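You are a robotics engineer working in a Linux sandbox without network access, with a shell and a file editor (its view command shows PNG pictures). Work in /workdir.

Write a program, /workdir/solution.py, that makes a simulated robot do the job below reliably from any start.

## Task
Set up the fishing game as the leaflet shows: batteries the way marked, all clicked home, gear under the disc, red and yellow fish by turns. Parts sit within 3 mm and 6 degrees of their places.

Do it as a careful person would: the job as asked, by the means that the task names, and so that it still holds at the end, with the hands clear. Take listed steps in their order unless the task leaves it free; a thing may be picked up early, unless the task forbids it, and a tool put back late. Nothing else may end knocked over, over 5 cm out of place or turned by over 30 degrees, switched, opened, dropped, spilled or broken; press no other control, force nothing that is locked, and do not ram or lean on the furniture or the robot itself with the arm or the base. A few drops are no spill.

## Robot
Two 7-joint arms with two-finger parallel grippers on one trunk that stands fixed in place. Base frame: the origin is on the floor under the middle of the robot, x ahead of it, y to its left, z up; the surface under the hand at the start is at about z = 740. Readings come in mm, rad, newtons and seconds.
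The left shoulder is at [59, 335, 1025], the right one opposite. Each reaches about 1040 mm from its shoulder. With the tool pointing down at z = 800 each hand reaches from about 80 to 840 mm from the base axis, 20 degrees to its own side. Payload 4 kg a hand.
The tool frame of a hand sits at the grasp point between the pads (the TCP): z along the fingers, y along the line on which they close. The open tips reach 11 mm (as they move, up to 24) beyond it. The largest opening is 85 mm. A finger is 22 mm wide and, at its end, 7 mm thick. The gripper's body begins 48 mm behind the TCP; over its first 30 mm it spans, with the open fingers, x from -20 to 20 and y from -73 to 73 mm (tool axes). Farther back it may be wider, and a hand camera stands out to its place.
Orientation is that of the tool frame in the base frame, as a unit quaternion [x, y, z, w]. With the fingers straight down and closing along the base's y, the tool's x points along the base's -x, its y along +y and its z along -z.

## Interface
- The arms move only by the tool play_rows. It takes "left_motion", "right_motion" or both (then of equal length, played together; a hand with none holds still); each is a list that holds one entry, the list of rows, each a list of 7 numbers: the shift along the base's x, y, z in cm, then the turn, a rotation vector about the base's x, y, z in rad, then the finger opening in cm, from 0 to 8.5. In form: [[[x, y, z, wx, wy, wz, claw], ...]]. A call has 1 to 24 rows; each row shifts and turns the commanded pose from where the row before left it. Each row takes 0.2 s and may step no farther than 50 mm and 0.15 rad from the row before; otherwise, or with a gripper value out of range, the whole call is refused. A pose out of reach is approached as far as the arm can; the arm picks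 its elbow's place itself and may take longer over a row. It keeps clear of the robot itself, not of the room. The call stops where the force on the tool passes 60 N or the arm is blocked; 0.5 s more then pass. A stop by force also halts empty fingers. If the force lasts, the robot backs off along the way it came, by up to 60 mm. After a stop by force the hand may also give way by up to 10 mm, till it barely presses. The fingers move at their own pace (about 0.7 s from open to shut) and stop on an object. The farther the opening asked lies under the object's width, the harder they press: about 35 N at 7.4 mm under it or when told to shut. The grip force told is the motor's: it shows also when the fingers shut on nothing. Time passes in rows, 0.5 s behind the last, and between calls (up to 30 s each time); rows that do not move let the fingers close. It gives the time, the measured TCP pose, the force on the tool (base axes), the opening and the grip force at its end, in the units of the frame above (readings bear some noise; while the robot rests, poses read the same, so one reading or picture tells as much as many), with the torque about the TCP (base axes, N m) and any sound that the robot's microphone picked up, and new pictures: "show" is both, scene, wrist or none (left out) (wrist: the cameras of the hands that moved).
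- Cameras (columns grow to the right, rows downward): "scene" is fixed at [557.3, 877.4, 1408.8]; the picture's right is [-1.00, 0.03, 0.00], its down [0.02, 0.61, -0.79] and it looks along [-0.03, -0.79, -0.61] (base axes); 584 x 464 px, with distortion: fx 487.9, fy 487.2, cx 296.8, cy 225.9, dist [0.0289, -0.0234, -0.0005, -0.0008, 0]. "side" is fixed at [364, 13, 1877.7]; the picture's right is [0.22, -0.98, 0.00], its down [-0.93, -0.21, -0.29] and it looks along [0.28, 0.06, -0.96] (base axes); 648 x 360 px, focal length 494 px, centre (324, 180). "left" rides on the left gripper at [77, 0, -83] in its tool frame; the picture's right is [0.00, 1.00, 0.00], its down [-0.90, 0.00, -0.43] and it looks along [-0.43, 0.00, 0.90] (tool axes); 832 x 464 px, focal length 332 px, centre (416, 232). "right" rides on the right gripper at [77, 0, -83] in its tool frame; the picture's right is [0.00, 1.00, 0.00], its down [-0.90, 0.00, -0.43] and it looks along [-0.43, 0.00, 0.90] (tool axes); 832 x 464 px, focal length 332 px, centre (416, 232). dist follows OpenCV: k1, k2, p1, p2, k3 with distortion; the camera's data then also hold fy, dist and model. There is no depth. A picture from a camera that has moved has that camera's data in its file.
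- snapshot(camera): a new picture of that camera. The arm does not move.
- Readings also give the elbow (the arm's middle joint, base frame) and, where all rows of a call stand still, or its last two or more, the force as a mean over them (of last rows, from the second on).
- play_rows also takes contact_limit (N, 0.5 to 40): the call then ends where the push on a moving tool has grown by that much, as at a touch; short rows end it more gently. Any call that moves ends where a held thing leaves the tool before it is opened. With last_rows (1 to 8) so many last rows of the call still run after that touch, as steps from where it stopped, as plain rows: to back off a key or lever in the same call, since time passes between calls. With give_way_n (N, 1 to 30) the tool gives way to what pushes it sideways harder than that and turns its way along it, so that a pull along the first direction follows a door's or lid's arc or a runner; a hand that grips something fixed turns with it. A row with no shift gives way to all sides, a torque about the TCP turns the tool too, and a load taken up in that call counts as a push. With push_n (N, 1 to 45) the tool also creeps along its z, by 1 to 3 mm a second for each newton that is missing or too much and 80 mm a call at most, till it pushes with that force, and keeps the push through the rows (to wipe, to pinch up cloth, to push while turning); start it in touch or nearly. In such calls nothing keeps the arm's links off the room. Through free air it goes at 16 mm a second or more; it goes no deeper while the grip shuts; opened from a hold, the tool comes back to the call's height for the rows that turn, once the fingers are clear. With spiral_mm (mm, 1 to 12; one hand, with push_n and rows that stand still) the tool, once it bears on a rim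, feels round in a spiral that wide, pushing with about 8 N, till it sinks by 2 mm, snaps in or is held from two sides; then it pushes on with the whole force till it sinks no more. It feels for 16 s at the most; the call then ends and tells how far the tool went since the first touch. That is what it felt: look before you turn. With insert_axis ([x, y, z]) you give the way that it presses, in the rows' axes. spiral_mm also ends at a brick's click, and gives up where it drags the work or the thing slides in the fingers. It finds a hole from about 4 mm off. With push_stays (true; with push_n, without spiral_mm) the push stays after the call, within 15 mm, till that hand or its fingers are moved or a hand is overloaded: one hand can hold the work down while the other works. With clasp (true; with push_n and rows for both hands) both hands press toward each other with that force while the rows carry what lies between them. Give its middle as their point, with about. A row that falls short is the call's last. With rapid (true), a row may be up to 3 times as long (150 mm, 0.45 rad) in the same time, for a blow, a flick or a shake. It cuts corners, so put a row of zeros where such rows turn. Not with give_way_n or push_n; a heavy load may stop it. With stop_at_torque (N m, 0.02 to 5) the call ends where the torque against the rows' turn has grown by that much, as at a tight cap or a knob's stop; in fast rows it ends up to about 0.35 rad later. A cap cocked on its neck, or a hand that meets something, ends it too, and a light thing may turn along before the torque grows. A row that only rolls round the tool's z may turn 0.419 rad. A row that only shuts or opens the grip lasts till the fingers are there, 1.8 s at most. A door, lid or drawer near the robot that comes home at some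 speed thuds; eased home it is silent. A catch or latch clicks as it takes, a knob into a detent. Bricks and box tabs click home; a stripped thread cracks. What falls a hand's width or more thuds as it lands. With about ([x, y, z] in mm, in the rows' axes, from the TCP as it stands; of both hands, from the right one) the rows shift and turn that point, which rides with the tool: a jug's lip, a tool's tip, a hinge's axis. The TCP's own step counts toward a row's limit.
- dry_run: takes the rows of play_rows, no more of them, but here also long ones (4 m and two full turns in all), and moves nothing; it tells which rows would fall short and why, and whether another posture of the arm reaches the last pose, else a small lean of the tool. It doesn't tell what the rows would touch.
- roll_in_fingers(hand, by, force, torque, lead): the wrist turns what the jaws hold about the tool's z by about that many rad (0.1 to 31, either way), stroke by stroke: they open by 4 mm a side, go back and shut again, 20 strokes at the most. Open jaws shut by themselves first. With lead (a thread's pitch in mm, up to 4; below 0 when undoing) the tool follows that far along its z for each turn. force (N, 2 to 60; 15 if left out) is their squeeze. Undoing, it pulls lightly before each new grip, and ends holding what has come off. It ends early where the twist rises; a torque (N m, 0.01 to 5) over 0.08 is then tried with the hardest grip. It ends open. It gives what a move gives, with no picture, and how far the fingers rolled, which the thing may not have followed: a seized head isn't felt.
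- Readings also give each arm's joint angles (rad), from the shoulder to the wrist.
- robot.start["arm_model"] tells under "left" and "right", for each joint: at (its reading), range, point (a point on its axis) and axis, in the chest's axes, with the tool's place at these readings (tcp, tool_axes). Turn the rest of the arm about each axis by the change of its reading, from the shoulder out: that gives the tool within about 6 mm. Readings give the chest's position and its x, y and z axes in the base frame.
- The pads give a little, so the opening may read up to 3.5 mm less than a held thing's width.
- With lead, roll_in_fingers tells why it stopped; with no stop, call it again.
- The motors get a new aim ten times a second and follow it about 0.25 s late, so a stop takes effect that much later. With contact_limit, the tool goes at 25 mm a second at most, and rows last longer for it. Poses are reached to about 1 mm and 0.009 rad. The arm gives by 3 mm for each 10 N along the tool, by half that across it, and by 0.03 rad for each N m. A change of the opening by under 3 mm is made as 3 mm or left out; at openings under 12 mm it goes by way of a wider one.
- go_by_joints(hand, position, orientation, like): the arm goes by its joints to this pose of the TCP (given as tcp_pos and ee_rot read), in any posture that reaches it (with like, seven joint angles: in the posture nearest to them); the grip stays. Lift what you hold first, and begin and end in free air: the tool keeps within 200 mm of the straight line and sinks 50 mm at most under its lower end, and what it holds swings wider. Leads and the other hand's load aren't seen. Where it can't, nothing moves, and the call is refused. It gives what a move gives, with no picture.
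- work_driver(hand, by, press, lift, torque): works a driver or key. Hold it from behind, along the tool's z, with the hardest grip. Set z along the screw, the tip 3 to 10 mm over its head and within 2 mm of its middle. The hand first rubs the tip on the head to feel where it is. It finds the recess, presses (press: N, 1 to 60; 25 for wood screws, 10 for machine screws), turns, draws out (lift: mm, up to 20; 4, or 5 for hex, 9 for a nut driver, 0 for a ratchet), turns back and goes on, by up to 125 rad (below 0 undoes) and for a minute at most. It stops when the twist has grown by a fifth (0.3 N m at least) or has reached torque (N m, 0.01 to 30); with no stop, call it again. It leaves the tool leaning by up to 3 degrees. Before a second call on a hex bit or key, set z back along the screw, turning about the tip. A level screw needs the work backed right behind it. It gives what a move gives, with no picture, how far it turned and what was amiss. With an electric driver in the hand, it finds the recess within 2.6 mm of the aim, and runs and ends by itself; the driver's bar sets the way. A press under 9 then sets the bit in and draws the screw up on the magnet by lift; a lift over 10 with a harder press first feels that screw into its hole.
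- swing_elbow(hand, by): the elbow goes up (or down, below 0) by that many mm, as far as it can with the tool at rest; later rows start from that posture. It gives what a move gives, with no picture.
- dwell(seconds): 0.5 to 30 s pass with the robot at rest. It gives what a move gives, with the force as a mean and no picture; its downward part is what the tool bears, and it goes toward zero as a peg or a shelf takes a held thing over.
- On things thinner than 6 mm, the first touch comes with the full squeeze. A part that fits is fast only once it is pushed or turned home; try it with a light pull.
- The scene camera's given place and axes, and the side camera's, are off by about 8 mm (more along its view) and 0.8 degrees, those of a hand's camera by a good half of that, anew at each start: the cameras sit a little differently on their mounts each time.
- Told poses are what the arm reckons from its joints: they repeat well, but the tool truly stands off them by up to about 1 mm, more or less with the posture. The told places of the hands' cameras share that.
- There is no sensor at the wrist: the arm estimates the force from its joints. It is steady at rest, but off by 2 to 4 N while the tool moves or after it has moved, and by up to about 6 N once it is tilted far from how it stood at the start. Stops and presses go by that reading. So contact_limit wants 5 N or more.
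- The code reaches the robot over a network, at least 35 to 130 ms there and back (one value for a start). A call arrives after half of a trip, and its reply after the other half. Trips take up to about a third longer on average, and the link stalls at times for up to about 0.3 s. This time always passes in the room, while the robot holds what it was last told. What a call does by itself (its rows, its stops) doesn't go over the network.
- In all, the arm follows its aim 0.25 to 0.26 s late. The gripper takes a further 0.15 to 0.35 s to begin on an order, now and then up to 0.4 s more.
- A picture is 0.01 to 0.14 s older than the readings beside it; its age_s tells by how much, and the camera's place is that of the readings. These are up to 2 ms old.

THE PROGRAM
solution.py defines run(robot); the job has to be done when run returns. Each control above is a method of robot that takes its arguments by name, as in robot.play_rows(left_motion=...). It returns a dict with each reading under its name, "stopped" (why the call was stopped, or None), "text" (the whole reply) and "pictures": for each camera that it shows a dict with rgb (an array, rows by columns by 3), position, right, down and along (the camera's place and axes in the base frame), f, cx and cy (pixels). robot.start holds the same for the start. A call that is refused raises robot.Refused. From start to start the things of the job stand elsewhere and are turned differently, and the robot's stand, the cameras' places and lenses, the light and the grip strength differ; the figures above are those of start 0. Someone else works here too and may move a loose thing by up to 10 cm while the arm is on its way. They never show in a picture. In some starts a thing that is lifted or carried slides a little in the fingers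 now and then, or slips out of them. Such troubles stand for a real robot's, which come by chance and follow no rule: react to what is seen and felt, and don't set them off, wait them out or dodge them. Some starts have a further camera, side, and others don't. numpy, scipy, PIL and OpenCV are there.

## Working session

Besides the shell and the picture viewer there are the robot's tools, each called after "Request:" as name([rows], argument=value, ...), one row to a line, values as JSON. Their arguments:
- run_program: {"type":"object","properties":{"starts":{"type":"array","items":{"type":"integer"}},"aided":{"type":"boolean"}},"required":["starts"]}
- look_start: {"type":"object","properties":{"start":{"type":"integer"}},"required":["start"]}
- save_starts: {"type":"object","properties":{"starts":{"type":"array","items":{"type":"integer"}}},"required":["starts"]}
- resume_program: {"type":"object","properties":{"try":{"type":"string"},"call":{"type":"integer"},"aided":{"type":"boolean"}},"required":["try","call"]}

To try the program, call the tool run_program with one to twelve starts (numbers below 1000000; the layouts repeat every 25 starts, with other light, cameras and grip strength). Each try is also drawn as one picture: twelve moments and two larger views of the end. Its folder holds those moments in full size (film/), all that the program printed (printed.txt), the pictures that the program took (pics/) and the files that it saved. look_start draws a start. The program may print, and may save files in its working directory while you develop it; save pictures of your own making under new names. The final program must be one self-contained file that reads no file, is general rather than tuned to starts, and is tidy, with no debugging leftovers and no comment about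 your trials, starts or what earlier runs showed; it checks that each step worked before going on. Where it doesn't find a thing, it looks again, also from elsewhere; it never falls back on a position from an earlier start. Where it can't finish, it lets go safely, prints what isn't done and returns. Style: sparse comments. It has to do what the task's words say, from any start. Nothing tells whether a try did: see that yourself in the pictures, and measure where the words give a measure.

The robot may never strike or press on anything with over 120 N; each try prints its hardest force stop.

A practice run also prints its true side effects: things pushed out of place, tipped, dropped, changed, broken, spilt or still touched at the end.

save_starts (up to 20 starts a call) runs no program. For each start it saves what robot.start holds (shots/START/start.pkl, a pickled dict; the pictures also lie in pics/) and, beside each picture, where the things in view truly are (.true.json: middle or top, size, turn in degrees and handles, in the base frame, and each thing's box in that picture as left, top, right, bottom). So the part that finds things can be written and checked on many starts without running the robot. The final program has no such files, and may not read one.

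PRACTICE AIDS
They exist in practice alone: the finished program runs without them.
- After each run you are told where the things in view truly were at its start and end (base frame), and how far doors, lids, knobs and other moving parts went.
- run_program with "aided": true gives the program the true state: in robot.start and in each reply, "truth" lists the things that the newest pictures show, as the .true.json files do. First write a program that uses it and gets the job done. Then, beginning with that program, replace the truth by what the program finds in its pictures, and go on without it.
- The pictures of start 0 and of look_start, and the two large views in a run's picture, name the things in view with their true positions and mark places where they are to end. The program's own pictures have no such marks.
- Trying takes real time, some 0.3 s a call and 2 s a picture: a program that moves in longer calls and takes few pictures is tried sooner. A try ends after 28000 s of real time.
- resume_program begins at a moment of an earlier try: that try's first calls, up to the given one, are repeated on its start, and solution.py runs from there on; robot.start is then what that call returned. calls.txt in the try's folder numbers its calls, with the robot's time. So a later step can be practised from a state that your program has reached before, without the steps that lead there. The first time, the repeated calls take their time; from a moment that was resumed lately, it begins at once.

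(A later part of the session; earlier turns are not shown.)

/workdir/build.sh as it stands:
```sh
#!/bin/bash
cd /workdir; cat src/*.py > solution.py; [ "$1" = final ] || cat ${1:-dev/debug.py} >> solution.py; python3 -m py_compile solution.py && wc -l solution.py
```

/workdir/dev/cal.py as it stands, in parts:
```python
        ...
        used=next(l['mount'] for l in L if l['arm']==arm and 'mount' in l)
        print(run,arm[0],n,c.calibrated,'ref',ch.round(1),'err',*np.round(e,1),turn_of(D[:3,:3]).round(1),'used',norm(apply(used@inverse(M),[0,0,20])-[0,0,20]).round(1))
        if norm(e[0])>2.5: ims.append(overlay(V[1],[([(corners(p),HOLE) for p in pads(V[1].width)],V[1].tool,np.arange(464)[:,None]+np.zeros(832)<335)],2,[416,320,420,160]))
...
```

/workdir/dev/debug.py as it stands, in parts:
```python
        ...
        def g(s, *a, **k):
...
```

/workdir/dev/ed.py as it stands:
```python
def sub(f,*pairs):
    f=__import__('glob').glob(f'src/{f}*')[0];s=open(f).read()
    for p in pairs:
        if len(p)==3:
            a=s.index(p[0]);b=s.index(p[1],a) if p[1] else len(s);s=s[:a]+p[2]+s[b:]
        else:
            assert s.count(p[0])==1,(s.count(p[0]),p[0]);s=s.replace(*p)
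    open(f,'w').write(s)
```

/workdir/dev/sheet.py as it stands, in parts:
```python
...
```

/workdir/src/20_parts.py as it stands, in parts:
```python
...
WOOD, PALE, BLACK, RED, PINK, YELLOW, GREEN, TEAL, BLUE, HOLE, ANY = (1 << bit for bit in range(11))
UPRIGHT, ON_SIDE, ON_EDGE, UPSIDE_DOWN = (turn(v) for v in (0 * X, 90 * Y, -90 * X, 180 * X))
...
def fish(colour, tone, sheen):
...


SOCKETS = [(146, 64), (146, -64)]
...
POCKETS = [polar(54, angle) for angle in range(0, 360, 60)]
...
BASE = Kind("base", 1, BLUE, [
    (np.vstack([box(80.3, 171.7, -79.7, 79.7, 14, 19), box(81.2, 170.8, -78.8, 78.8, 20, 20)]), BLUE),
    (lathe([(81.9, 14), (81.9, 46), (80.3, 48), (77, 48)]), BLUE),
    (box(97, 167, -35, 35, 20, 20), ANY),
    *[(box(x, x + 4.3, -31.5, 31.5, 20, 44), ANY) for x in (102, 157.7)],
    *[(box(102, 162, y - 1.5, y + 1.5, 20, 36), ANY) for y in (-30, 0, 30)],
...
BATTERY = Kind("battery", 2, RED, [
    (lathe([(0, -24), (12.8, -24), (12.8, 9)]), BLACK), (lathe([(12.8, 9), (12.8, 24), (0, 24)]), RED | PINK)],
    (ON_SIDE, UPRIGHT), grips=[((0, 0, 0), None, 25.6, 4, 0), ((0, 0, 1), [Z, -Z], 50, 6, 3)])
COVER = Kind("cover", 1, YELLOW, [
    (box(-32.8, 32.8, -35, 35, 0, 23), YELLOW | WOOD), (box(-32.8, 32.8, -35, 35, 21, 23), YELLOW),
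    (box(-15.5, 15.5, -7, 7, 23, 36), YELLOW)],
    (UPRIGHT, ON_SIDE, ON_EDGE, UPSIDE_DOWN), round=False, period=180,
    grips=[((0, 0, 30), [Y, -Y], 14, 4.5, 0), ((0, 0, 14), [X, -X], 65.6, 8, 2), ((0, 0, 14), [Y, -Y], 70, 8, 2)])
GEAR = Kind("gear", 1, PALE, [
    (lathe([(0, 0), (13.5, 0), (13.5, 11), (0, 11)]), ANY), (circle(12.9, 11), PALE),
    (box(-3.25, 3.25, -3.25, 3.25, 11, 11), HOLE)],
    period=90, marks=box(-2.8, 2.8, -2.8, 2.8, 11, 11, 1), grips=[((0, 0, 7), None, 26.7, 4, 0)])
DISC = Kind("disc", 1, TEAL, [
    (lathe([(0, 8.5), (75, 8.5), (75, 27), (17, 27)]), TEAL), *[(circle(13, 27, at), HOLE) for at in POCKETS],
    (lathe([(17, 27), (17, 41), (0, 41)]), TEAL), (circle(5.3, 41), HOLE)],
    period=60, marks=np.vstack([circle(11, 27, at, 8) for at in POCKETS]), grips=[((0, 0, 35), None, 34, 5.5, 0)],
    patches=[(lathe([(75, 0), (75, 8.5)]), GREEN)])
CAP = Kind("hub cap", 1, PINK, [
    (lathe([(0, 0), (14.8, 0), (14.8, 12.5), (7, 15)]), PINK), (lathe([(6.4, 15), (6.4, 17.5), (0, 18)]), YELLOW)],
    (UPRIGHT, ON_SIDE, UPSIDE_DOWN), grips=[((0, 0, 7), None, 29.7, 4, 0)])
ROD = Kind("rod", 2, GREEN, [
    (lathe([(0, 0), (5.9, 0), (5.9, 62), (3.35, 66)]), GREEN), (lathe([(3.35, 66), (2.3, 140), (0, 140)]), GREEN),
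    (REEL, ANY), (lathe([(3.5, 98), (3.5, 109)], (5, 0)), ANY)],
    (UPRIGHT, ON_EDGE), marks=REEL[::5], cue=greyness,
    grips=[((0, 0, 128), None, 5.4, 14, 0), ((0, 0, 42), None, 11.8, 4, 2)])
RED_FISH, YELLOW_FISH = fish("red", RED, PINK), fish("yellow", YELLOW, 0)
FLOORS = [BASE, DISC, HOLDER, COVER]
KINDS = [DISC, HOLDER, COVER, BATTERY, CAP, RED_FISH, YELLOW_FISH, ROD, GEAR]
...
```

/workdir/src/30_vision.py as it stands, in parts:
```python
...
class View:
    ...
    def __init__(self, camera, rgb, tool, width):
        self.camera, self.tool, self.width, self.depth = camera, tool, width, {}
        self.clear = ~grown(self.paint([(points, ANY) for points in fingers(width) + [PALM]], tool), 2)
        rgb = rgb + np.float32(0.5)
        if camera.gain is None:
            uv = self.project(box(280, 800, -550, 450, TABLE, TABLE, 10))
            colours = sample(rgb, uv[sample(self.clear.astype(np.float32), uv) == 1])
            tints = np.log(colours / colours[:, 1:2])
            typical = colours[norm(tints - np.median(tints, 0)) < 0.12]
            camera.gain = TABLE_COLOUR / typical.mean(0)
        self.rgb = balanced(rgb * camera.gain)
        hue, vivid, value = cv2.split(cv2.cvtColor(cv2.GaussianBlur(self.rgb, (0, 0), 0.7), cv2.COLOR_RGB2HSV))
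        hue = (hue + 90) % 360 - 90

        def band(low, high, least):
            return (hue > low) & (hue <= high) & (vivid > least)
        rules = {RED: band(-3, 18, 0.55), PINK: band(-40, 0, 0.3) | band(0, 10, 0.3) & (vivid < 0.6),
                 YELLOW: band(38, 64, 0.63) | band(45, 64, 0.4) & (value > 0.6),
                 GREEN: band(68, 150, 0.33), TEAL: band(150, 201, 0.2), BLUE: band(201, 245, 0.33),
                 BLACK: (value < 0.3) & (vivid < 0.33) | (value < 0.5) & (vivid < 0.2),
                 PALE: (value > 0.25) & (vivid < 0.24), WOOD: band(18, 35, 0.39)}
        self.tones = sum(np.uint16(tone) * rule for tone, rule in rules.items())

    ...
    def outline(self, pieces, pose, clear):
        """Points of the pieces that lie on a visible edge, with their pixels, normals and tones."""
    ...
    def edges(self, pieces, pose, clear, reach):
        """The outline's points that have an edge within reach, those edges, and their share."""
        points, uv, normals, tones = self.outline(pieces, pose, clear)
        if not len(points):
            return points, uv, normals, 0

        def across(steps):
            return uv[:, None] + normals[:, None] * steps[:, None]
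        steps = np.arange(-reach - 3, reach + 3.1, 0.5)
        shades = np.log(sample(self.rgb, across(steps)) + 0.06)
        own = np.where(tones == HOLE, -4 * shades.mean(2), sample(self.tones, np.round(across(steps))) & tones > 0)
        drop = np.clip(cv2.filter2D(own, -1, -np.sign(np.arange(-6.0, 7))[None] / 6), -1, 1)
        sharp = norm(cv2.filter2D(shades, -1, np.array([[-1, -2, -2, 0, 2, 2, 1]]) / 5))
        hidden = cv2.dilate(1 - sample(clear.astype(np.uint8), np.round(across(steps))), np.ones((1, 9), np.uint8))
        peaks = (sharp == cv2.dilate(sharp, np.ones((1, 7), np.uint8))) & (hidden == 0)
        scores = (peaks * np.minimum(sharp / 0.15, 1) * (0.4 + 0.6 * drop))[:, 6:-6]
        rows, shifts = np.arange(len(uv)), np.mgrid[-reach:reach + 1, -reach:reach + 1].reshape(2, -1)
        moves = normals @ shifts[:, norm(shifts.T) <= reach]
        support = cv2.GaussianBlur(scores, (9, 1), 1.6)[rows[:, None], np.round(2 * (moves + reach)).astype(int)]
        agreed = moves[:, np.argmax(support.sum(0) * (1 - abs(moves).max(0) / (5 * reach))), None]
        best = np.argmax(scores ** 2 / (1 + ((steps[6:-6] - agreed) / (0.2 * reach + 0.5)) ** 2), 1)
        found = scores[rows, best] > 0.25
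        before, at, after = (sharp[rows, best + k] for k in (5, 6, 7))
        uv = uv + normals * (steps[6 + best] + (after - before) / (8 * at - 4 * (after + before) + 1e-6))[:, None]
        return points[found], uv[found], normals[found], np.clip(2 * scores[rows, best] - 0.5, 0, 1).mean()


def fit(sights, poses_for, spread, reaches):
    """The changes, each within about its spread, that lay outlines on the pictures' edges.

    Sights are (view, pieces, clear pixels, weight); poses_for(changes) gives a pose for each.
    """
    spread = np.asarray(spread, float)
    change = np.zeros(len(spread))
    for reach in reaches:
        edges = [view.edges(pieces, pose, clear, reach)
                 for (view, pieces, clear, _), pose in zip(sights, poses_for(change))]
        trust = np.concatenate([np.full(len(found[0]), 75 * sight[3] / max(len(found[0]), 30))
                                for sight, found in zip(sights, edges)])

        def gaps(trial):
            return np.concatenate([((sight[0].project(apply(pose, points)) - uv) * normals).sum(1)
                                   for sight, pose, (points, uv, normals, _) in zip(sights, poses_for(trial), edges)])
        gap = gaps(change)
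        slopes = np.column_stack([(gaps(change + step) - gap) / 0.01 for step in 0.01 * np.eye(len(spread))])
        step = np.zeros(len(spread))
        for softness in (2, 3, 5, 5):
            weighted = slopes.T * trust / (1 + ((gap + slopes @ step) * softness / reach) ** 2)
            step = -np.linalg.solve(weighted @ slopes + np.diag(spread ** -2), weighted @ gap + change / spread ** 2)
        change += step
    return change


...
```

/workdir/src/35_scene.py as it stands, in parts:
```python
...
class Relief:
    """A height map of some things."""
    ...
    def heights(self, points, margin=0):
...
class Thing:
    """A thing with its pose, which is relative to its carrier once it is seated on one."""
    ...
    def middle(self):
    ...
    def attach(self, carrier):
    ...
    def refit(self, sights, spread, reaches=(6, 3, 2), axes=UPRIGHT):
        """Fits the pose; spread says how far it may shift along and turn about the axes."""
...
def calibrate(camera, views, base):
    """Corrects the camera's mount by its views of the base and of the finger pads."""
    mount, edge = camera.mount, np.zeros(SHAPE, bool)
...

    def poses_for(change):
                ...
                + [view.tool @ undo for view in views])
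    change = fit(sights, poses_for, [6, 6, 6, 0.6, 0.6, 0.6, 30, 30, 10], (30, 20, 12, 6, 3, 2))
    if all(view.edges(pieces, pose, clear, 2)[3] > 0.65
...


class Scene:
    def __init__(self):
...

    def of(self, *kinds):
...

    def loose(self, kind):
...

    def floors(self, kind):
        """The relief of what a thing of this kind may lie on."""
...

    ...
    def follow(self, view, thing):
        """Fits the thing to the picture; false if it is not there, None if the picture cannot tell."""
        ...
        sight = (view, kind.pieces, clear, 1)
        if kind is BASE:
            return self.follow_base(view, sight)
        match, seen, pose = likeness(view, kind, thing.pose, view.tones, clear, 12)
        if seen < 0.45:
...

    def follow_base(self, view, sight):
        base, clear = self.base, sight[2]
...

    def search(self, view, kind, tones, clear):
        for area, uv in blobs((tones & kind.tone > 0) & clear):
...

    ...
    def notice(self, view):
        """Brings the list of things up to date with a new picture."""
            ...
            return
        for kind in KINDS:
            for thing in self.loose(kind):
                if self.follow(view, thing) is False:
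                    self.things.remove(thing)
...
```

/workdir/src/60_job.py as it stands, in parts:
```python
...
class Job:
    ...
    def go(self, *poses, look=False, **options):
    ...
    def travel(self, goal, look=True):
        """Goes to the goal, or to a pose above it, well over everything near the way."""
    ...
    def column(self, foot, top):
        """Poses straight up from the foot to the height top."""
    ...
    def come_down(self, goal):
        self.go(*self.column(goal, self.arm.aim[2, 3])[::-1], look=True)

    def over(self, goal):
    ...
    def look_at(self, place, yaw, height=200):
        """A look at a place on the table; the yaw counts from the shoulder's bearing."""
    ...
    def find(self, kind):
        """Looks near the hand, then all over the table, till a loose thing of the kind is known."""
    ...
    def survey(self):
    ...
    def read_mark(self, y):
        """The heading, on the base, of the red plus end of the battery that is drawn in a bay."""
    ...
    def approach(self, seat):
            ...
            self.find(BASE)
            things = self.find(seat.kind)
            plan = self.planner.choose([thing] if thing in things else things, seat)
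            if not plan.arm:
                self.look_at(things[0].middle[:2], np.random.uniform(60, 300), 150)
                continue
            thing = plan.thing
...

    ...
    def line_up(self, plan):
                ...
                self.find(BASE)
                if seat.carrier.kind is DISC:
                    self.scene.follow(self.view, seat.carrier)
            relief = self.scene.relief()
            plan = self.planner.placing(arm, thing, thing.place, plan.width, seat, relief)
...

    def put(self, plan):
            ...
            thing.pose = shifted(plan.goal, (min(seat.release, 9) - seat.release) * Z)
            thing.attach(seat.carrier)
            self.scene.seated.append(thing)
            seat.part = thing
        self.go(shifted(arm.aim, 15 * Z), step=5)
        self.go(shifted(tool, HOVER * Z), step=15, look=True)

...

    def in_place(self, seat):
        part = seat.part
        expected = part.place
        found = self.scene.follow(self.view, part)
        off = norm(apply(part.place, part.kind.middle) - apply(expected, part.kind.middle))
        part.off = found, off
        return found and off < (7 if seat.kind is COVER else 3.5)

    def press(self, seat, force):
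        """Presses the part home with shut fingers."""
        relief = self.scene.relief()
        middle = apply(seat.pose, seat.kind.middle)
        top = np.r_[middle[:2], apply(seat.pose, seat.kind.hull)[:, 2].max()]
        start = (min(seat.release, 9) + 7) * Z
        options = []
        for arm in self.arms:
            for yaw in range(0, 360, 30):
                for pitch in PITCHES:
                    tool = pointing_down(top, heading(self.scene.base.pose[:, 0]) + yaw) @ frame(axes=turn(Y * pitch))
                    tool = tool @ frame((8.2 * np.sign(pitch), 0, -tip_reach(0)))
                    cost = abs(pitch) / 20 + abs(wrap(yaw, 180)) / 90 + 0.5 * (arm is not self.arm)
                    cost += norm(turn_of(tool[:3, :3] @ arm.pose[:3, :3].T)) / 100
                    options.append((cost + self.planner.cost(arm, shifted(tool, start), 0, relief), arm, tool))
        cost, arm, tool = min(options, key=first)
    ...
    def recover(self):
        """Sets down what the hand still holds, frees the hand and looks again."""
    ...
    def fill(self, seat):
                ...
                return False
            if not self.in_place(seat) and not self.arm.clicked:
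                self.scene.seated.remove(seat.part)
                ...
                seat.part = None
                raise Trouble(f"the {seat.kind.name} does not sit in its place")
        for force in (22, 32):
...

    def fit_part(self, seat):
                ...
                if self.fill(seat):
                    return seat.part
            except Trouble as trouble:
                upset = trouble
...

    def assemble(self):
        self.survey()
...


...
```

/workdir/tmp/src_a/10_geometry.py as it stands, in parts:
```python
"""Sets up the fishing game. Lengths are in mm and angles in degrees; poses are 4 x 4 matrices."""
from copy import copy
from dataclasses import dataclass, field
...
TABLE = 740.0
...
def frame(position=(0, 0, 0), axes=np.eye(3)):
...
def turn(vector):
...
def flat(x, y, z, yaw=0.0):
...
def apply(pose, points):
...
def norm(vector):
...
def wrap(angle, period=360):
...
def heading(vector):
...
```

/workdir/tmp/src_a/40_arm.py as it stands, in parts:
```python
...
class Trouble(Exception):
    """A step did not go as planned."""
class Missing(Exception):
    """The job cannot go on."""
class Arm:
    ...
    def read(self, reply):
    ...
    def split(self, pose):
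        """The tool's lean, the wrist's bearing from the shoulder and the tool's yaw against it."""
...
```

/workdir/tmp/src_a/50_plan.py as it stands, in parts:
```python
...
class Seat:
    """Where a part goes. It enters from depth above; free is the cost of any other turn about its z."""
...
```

View /workdir/tmp/a.png

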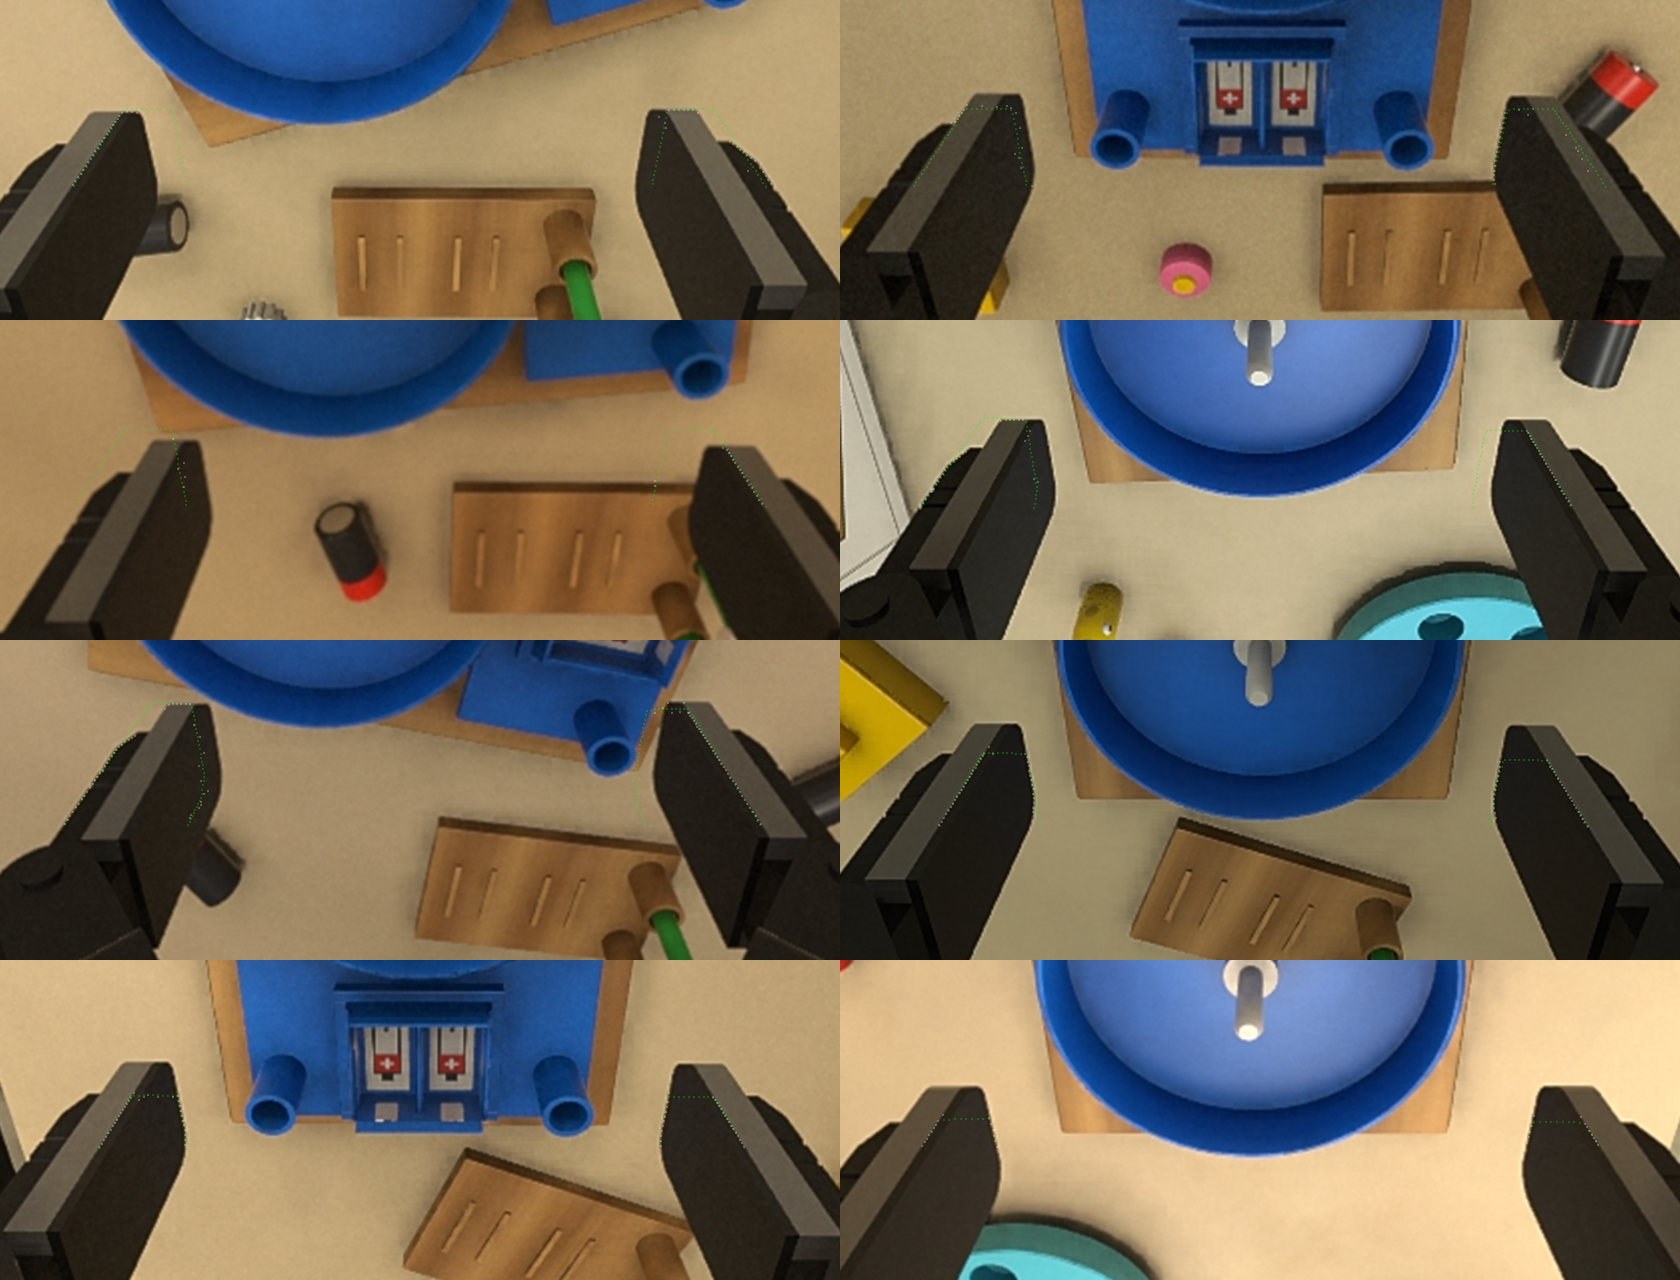

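```bash
cd /workdir && cat > tmp/e.py <<'E'
exec(open('dev/ed.py').read())
sub('30',("        drop = np.clip(cv2.filter2D(own, -1, -np.sign(np.arange(-6.0, 7))[None] / 6), -1, 1)\n",
"        drop = cv2.filter2D(own, -1, -np.sign(np.arange(-6.0, 7))[None] / 6)\n        drop /= np.maximum(drop.max(1, keepdims=True), 1)\n"))
sub('35',("    change = fit(sights, poses_for, [6, 6, 6","class Scene","""    spread = [6, 6, 6, 0.6, 0.6, 0.6, 30, 30, 10]
    change = fit(sights[:len(views)], poses_for, spread, (30, 30, 20, 12, 6, 3))
    change = fit(sights, poses_for, spread, (8, 4, 2), change)
    shares = np.reshape([view.edges(pieces, pose, clear, 2)[3]
                         for (view, pieces, clear, _), pose in zip(sights, poses_for(change))], (2, -1))
    camera.shares = shares
    if shares[0].min() > 0.65 and shares[1].max() > 0.75:
        camera.mount, camera.calibrated = mount @ frame(change[:3], turn(change[3:6])), True


"""))
sub('30',("def fit(sights, poses_for, spread, reaches):","def fit(sights, poses_for, spread, reaches, start=0):"),("    change = np.zeros(len(spread))\n","    change = np.zeros(len(spread)) + start\n"),
("YELLOW: band(38, 64, 0.63) | band(45, 64, 0.4) & (value > 0.6),","YELLOW: band(38, 68, 0.63) | band(50, 68, 0.42) | band(45, 68, 0.4) & (value > 0.6),"))
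sub('20',('fish("yellow", YELLOW, 0)','fish("yellow", YELLOW, GREEN)'))
E
python3 tmp/e.py; sed -i "s/'ref',ch.round(1),/c.shares.ravel(),/" dev/cal.py; python3 dev/cal.py '011*' '010*'
```

```text
010_start11 l 6 True [0.88 0.91 0.86 0.77 0.77 0.77] err [-0.8 -0.3  0.3] [-0.5 -0.4  0.3] [ 0.1  0.2 -0.2] used 0.9
010_start11 r 9 True [0.76 0.89 0.87 0.85 0.86 0.86] err [-0.6  0.1 -0.6] [-0.4  0.1 -0.6] [-0.   0.2 -0.2] used 0.9
010_start2 l 6 False [0.87 0.87 0.91 0.7  0.62 0.71] err [0.5 0.8 3.8] [0.2 1.2 3.8] [-0.3 -0.2  0.2] used 0.9
010_start2 r 9 True [0.85 0.96 0.88 0.88 0.84 0.7 ] err [-0.6 -0.1  0.2] [-0.4 -0.   0.2] [-0.   0.2 -0. ] used 0.6
010_start4 l 6 True [0.85 0.83 0.83 0.81 0.81 0.81] err [-0.9  0.1  0.8] [-0.7  0.3  0.8] [-0.1  0.2  0.2] used 1.1
010_start4 r 9 True [0.77 0.89 0.86 0.74 0.98 1.  ] err [-0.5  0.3  0. ] [-0.4  0.3  0. ] [0.  0.1 0.2] used 0.6
010_start5 l 6 False [0.89 0.88 0.9  0.75 0.71 0.75] err [ 0.3 -0.6  0.3] [ 0.1 -0.9  0.3] [ 0.2 -0.2 -0.2] used 0.4
010_start5 r 9 False [0.89 0.94 0.93 0.71 0.71 0.7 ] err [-4.3  2.6  7.7] [-4.2  3.   7.7] [-0.3  0.  -0.3] used 0.5
010_start6 l 6 False [0.94 0.91 0.92 0.7  0.74 0.72] err [-2.4  3.7  2.9] [-2.3  4.2  2.9] [-0.4  0.1  0.3] used 0.5
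010_start6 r 9 False [0.81 0.92 0.91 0.68 0.69 0.75] err [-1.  -4.   3.1] [-0.3 -4.1  3.1] [0.1 0.5 0.7] used 1.4
010_start9 l 6 False [0.91 0.87 0.87 0.67 0.67 0.67] err [ 1.3  3.4 12.1] [ 1.7  3.7 12.1] [-0.2  0.4 -0.4] used 0.2
010_start9 r 9 False [0.8  0.87 0.93 0.72 0.72 0.72] err [-0.  -1.8  1.7] [ 0.3 -2.   1.7] [0.2 0.2 0.6] used 0.9
011_start107 l 9 False [0.93 0.93 0.92 0.65 0.7  0.7 ] err [1.9 1.1 3.9] [2.1 1.6 3.9] [-0.4  0.2 -0.3] used 5.6
011_start107 r 12 True [0.79 0.92 0.88 0.82 0.82 0.82] err [-0.2 -0.2  0.5] [-0.1 -0.3  0.5] [ 0.1  0.1 -0.2] used 0.6
011_start112 l 6 False [0.83 0.85 0.9  0.72 0.72 0.66] err [-4.3 -0.8  6.3] [-4.2 -0.7  6.3] [-0.1  0.1 -0. ] used 0.6
011_start112 r 9 True [0.82 0.79 0.92 0.8  0.74 0.8 ] err [-1.   0.2  1. ] [-0.7 -0.1  1. ] [ 0.2  0.2 -0.1] used 1.4
011_start114 l 9 False [0.78 0.96 0.94 0.74 0.74 0.74] err [ 1.4  0.2 -1.4] [ 1.1  1.  -1.4] [-0.6 -0.2  0.1] used 5.9
011_start114 r 15 True [0.87 0.95 0.93 0.85 0.85 0.83] err [-0.6  0.1  0.5] [-0.4  0.1  0.5] [-0.   0.1 -0. ] used 5.6
011_start115 l 6 True [0.91 0.95 0.9  0.76 0.8  0.81] err [-0.1 -0.3 -0.1] [-0.1 -0.2 -0.1] [-0.1  0.   0.4] used 0.3
011_start115 r 9 True [0.87 0.91 0.91 0.68 0.8  0.8 ] err [-0.3  0.  -0.2] [-0.3  0.  -0.2] [ 0.  -0.   0.2] used 0.4
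011_start116 l 6 True [0.86 0.95 0.94 0.76 0.74 0.76] err [-0.7  0.4  0.3] [-0.5  0.4  0.3] [ 0.   0.2 -0.4] used 0.8
011_start116 r 9 False [0.83 0.95 0.91 0.75 0.75 0.75] err [-0.9 -2.2  2.2] [-0.3 -2.5  2.2] [ 0.2  0.5 -0.4] used 1.0
011_start118 l 6 False [0.84 0.86 0.89 0.73 0.73 0.63] err [-1.1  1.7  2.9] [-0.6  1.6  2.9] [ 0.   0.4 -0.7] used 0.4
011_start118 r 9 True [0.91 0.94 0.97 0.79 0.62 0.78] err [-0.2  0.2  0.1] [-0.1  0.1  0.1] [0.1 0.1 0. ] used 0.3
```

```bash
cd /workdir && sed -i 's/shares\[1\].max() > 0.75/shares[1].max() > 0.55/' src/35*; python3 dev/cal.py '011*' '010*' | sed 's/\[0.[0-9 .]*\] err//' | awk '{printf "%s%s", substr($0,10,48), (NR%3? " | ":"\n")}'; grep -B3 -m1 calibrated runs/011_start107/out.txt | cut -c1-100; python3 dev/sheet.py 011_start114 0.5 - 4 5 6 7 8 9 10 11 12 13 14 15
```

```text
11 l 6 True  [-0.8 -0.3  0.3] [-0.5 -0.4  0.3] [ | 11 r 9 True  [-0.6  0.1 -0.6] [-0.4  0.1 -0.6] [ | 2 l 6 True  [-0.2 -0.   1.1] [-0.2  0.   1.1] [-
2 r 9 True  [-0.6 -0.1  0.2] [-0.4 -0.   0.2] [- | 4 l 6 True  [-0.9  0.1  0.8] [-0.7  0.3  0.8] [- | 4 r 9 True  [-0.5  0.3  0. ] [-0.4  0.3  0. ] [0
5 l 6 True  [-0.2 -0.2  0.3] [-0.1 -0.4  0.3] [  | 5 r 9 True  [-0.5 -0.  -0.2] [-0.4 -0.1 -0.2] [  | 6 l 6 True  [-0.5  0.2  0.2] [-0.4  0.1  0.2] [0
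6 r 9 True  [ 0.1 -0.5  1.4] [ 0.2 -0.4  1.4] [- | 9 l 6 True  [-0.2 -0.1  0.1] [-0.1  0.   0.1] [- | 9 r 9 True  [-0.4 -0.1 -0.7] [-0.3 -0.2 -0.7] [0
107 l 9 True  [-0.5  0.4  0.3] [-0.3  0.2  0.3]  | 107 r 12 True  [-0.2 -0.2  0.5] [-0.1 -0.3  0.5] | 112 l 6 True  [-0.5  0.1  0.2] [-0.4  0.2  0.2] 
112 r 9 True  [-1.   0.2  1. ] [-0.7 -0.1  1. ]  | 114 l 9 True  [-0.4 -0.4 -0.4] [-0.3 -0.3 -0.4]  | 114 r 15 True  [-0.6  0.1  0.5] [-0.4  0.1  0.5]
115 l 6 True  [-0.1 -0.3 -0.1] [-0.1 -0.2 -0.1]  | 115 r 9 True  [-0.3  0.  -0.2] [-0.3  0.  -0.2]  | 116 l 6 True  [-0.7  0.4  0.3] [-0.5  0.4  0.3] 
116 r 9 True  [-0.7 -0.2  0.7] [-0.6 -0.3  0.7]  | 118 l 6 True  [-0.4  0.   0.1] [-0.2  0.   0.1]  | 118 r 9 True  [-0.2  0.2  0.1] [-0.1  0.1  0.1] 
43s p9 c13 calibrated left [ 84.3  -0.9 -83.7]
```

View /workdir/tmp/a.png

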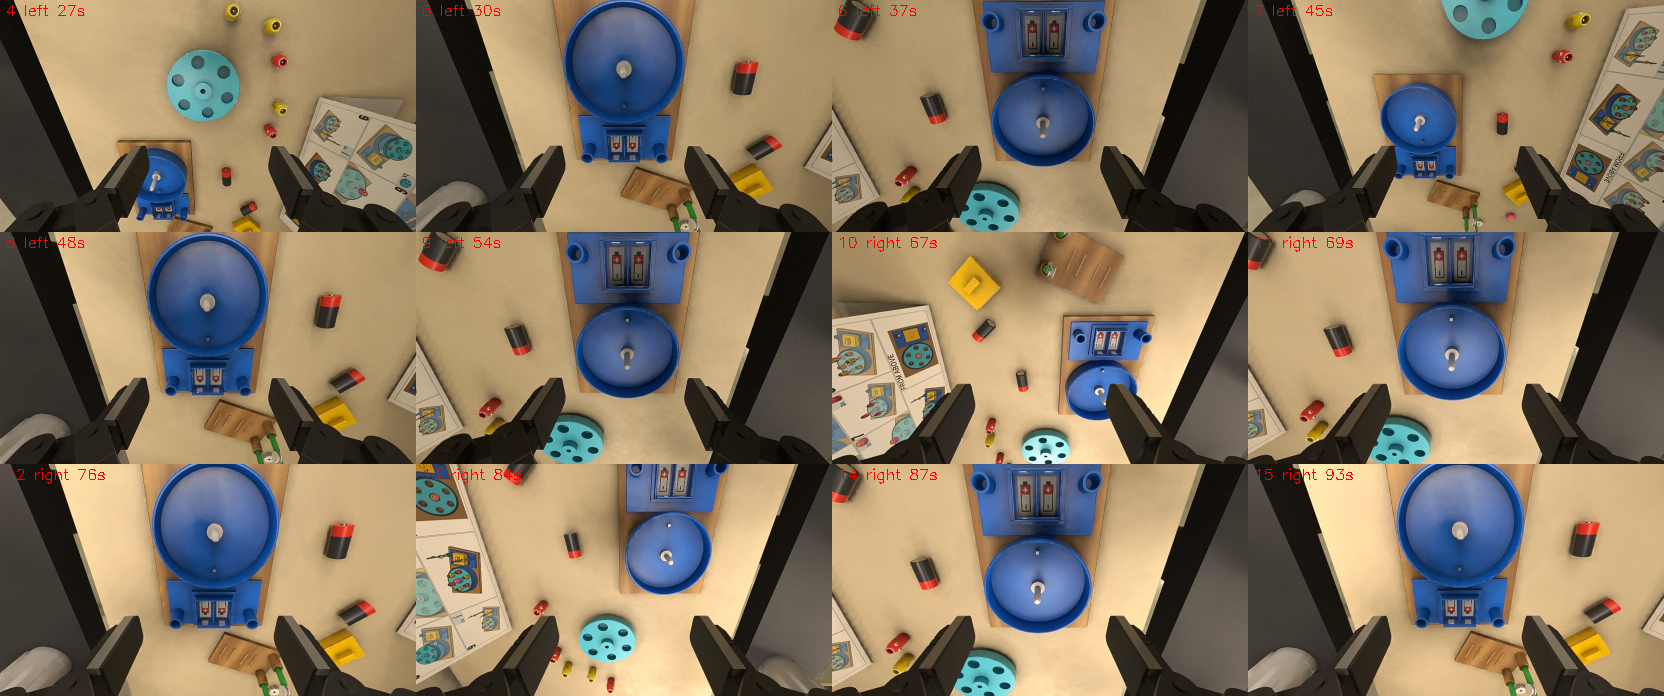

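```bash
cd /workdir && cat > tmp/e.py <<'E'
exec(open('dev/ed.py').read())
sub('35',("        if kind is BASE:\n            return self.follow_base(view, sight)\n","        if kind is BASE or kind is DISC and thing in self.seated:\n            return self.trace(thing, sight)\n"),
("    def follow_base(","    def search(self",'''    def trace(self, thing, sight):
        """Follows the base or the disc on it by edges alone, of which a small part is enough."""
        view, pieces, clear, _ = sight
        if len(view.outline(pieces, thing.pose, clear)[0]) < 50:
            return None
        if thing.carrier:
            thing.place = flat(0, 0, thing.place[2, 3], heading(thing.place[:, 0]))
            thing.refit([sight], (0.3, 0.3, 0.01, 0.01, 0.01, 5), (16, 8, 3, 2))
        else:
            thing.place = flat(*thing.place[:2, 3], TABLE, heading(thing.place[:, 0]))
            thing.refit([sight], (3, 3, 0.3, 0.1, 0.1, 2), (10, 5, 3, 2))
        thing.view = view
        points, _, _, share = view.edges(pieces, thing.pose, clear, 2)
        thing.match = len(points), share
        return bool(share > 0.5)

'''),
("        for kind in KINDS:\n            for thing in self.loose(kind):\n","        for disc in self.of(DISC):\n            if disc in self.seated:\n                self.follow(view, disc)\n        for kind in KINDS:\n            for thing in self.loose(kind):\n"),
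("    def floors(self, kind):",'''    def in_the_way(self, kind, pose):
        """The loose parts that lie where a thing of this kind is to go."""
        room = Relief([Thing(kind, pose)])
        return [thing for thing in self.things if thing.kind.grips and not thing.carrier
                and room.heights(apply(thing.pose, thing.kind.skin)).max() > TABLE]

    def floors(self, kind):'''))
sub('60',("                if seat.carrier.kind is DISC:\n                    self.scene.follow(self.view, seat.carrier)\n",""),
("            if not plan.arm:\n                break\n","            if not plan.arm or self.scene.in_the_way(thing.kind, plan.goal):\n                break\n"),
("        self.go(*self.column(goal, self.arm.aim[2, 3])[::-1], look=True)\n","""        poses = self.column(goal, self.arm.aim[2, 3])[::-1]
        self.go(*poses[:-1] or poses, rest=2)
        self.go(poses[-1], step=10, look=True, contact_limit=12)
"""),
("            things = self.find(seat.kind)\n","""            things = self.find(seat.kind)
            things = [stray for stray in self.scene.in_the_way(BASE, self.scene.base.pose) if stray in things] or things
"""),
("    def in_place(","    def press(",'''    def in_place(self, seat):
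        """Whether the part is in its seat, as seen from here or, in doubt, from other sides."""
        part, expected, doubted = seat.part, seat.part.place, False
        for yaw in (None, 180, 90, 270):
            if yaw:
                self.look_at(part.middle[:2], yaw, 150)
            self.find(BASE)
            found = self.scene.follow(self.view, part)
            off = norm(apply(part.place, part.kind.middle) - apply(expected, part.kind.middle))
            part.place = expected
            part.off = yaw, found, round(off, 1)
            if found and off < (3.5 if part.kind.radius < 40 else 7):
                return True
            doubted |= found is not None
        return not doubted

    def unseat(self, seat):
        self.scene.seated.remove(seat.part)
        self.scene.things.remove(seat.part)
        seat.part, seat.home = None, False
        self.scene.notice(self.view)

'''),
("            if not self.in_place(seat) and not self.arm.clicked:","                raise Trouble(f\"the {seat.kind.name} does not sit","            if not (seat.clicks and seat.home) and not self.in_place(seat):\n                self.unseat(seat)\n"),
("    def assemble(self):",None,'''    def lay_out(self):
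        """The leaflet's steps, in its order."""
        base = self.scene.base
        for y, release in ((15, 9.3), (-15, 14)):
            place = flat(132, y, 32.8, self.read_mark(y)) @ frame((-0.7, 0, 0), ON_SIDE)
            self.seats.append(Seat(BATTERY, base, place, 8, clicks=True, release=release))
        self.seats += [Seat(COVER, base, flat(132, 0, 28), 18, np.inf, clicks=True),
                       Seat(GEAR, base, flat(58, 0, 20), 11, np.inf),
                       Seat(DISC, base, flat(0, 0, 23), 42, 2),
                       Seat(CAP, base, flat(0, 0, 64), 9, clicks=True),
                       *[Seat(RED_FISH, None, flat(*at, 12), 15, 0.8) for at in POCKETS[::2]],
                       *[Seat(YELLOW_FISH, None, flat(*at, 12), 15, 0.8) for at in POCKETS[1::2]],
                       *[Seat(ROD, base, flat(*at, 20), 30, 0.8) for at in SOCKETS]]

    def assemble(self):
        self.survey()
        self.lay_out()
        for _ in range(3):
            for seat in self.seats:
                if not seat.carrier:
                    seat.carrier, = [thing for thing in self.scene.seated if thing.kind is DISC]
                self.fit_part(seat)
            self.look_at(self.scene.base.middle[:2], 180, 190)
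            for seat in self.seats:
                if seat.kind in (RED_FISH, YELLOW_FISH, ROD) and not self.in_place(seat):
                    self.unseat(seat)
            if all(seat.home for seat in self.seats):
                return
        raise Missing("some parts do not stay in their places")

    def stand_clear(self):
        for _ in range(3):
            with suppress(Trouble, Missing):
                if self.scene.held:
                    self.recover()
                self.travel(self.arm.home, look=False)
                return


def run(robot):
    job = Job(robot)
    try:
        job.assemble()
    except (Missing, Trouble) as problem:
        left = ", ".join(seat.kind.name for seat in job.seats if not seat.home) if job.seats else "all parts"
        print(f"Stopped: {problem}. Not fitted: {left}.")
    job.stand_clear()
'''),
("            thing.attach(seat.carrier)\n","""            thing.attach(seat.carrier)
            if thing.kind is DISC:
                thing.place = flat(*seat.place[:3, 3], wrap(heading(thing.place[:, 0]), 60))
"""),("                    return seat.part\n","                    return\n"))
sub('10',("from copy import copy","from contextlib import suppress\nfrom copy import copy"))
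E
python3 tmp/e.py; ./build.sh; cat > dev/sum.py <<'E'
# short summary of runs: troubles, and (aided) last true poses against the goal
exec(open('dev/off.py').read())
for run in sorted(g[5:] for a in sys.argv[1:] for g in glob.glob(f'runs/{a}')):
    O=open(f'runs/{run}/out.txt').read().split('\n')
    print(run,O[-2],'done',sum(' DONE ' in x for x in O),'TABLE',sum('TABLE' in x for x in O),'shorts',[x.split('short ')[1].split()[0] for x in O if ' put ' in x and ' short ' in x and abs(float(x.split('short ')[1].split()[0]))>1.5],'lined',sum(' lined ' in x for x in O),'press',sum(' press ' in x for x in O))
    for x in [x for x in O if 'TROUBLE' in x or 'STOP' in x or 'Error' in x or 'in_place' in x and '(None' not in x or 'out of reach' in x and not x.endswith('row 1')][:6]: print('    ',x[:150])
E
```

```text
1591 solution.py
```

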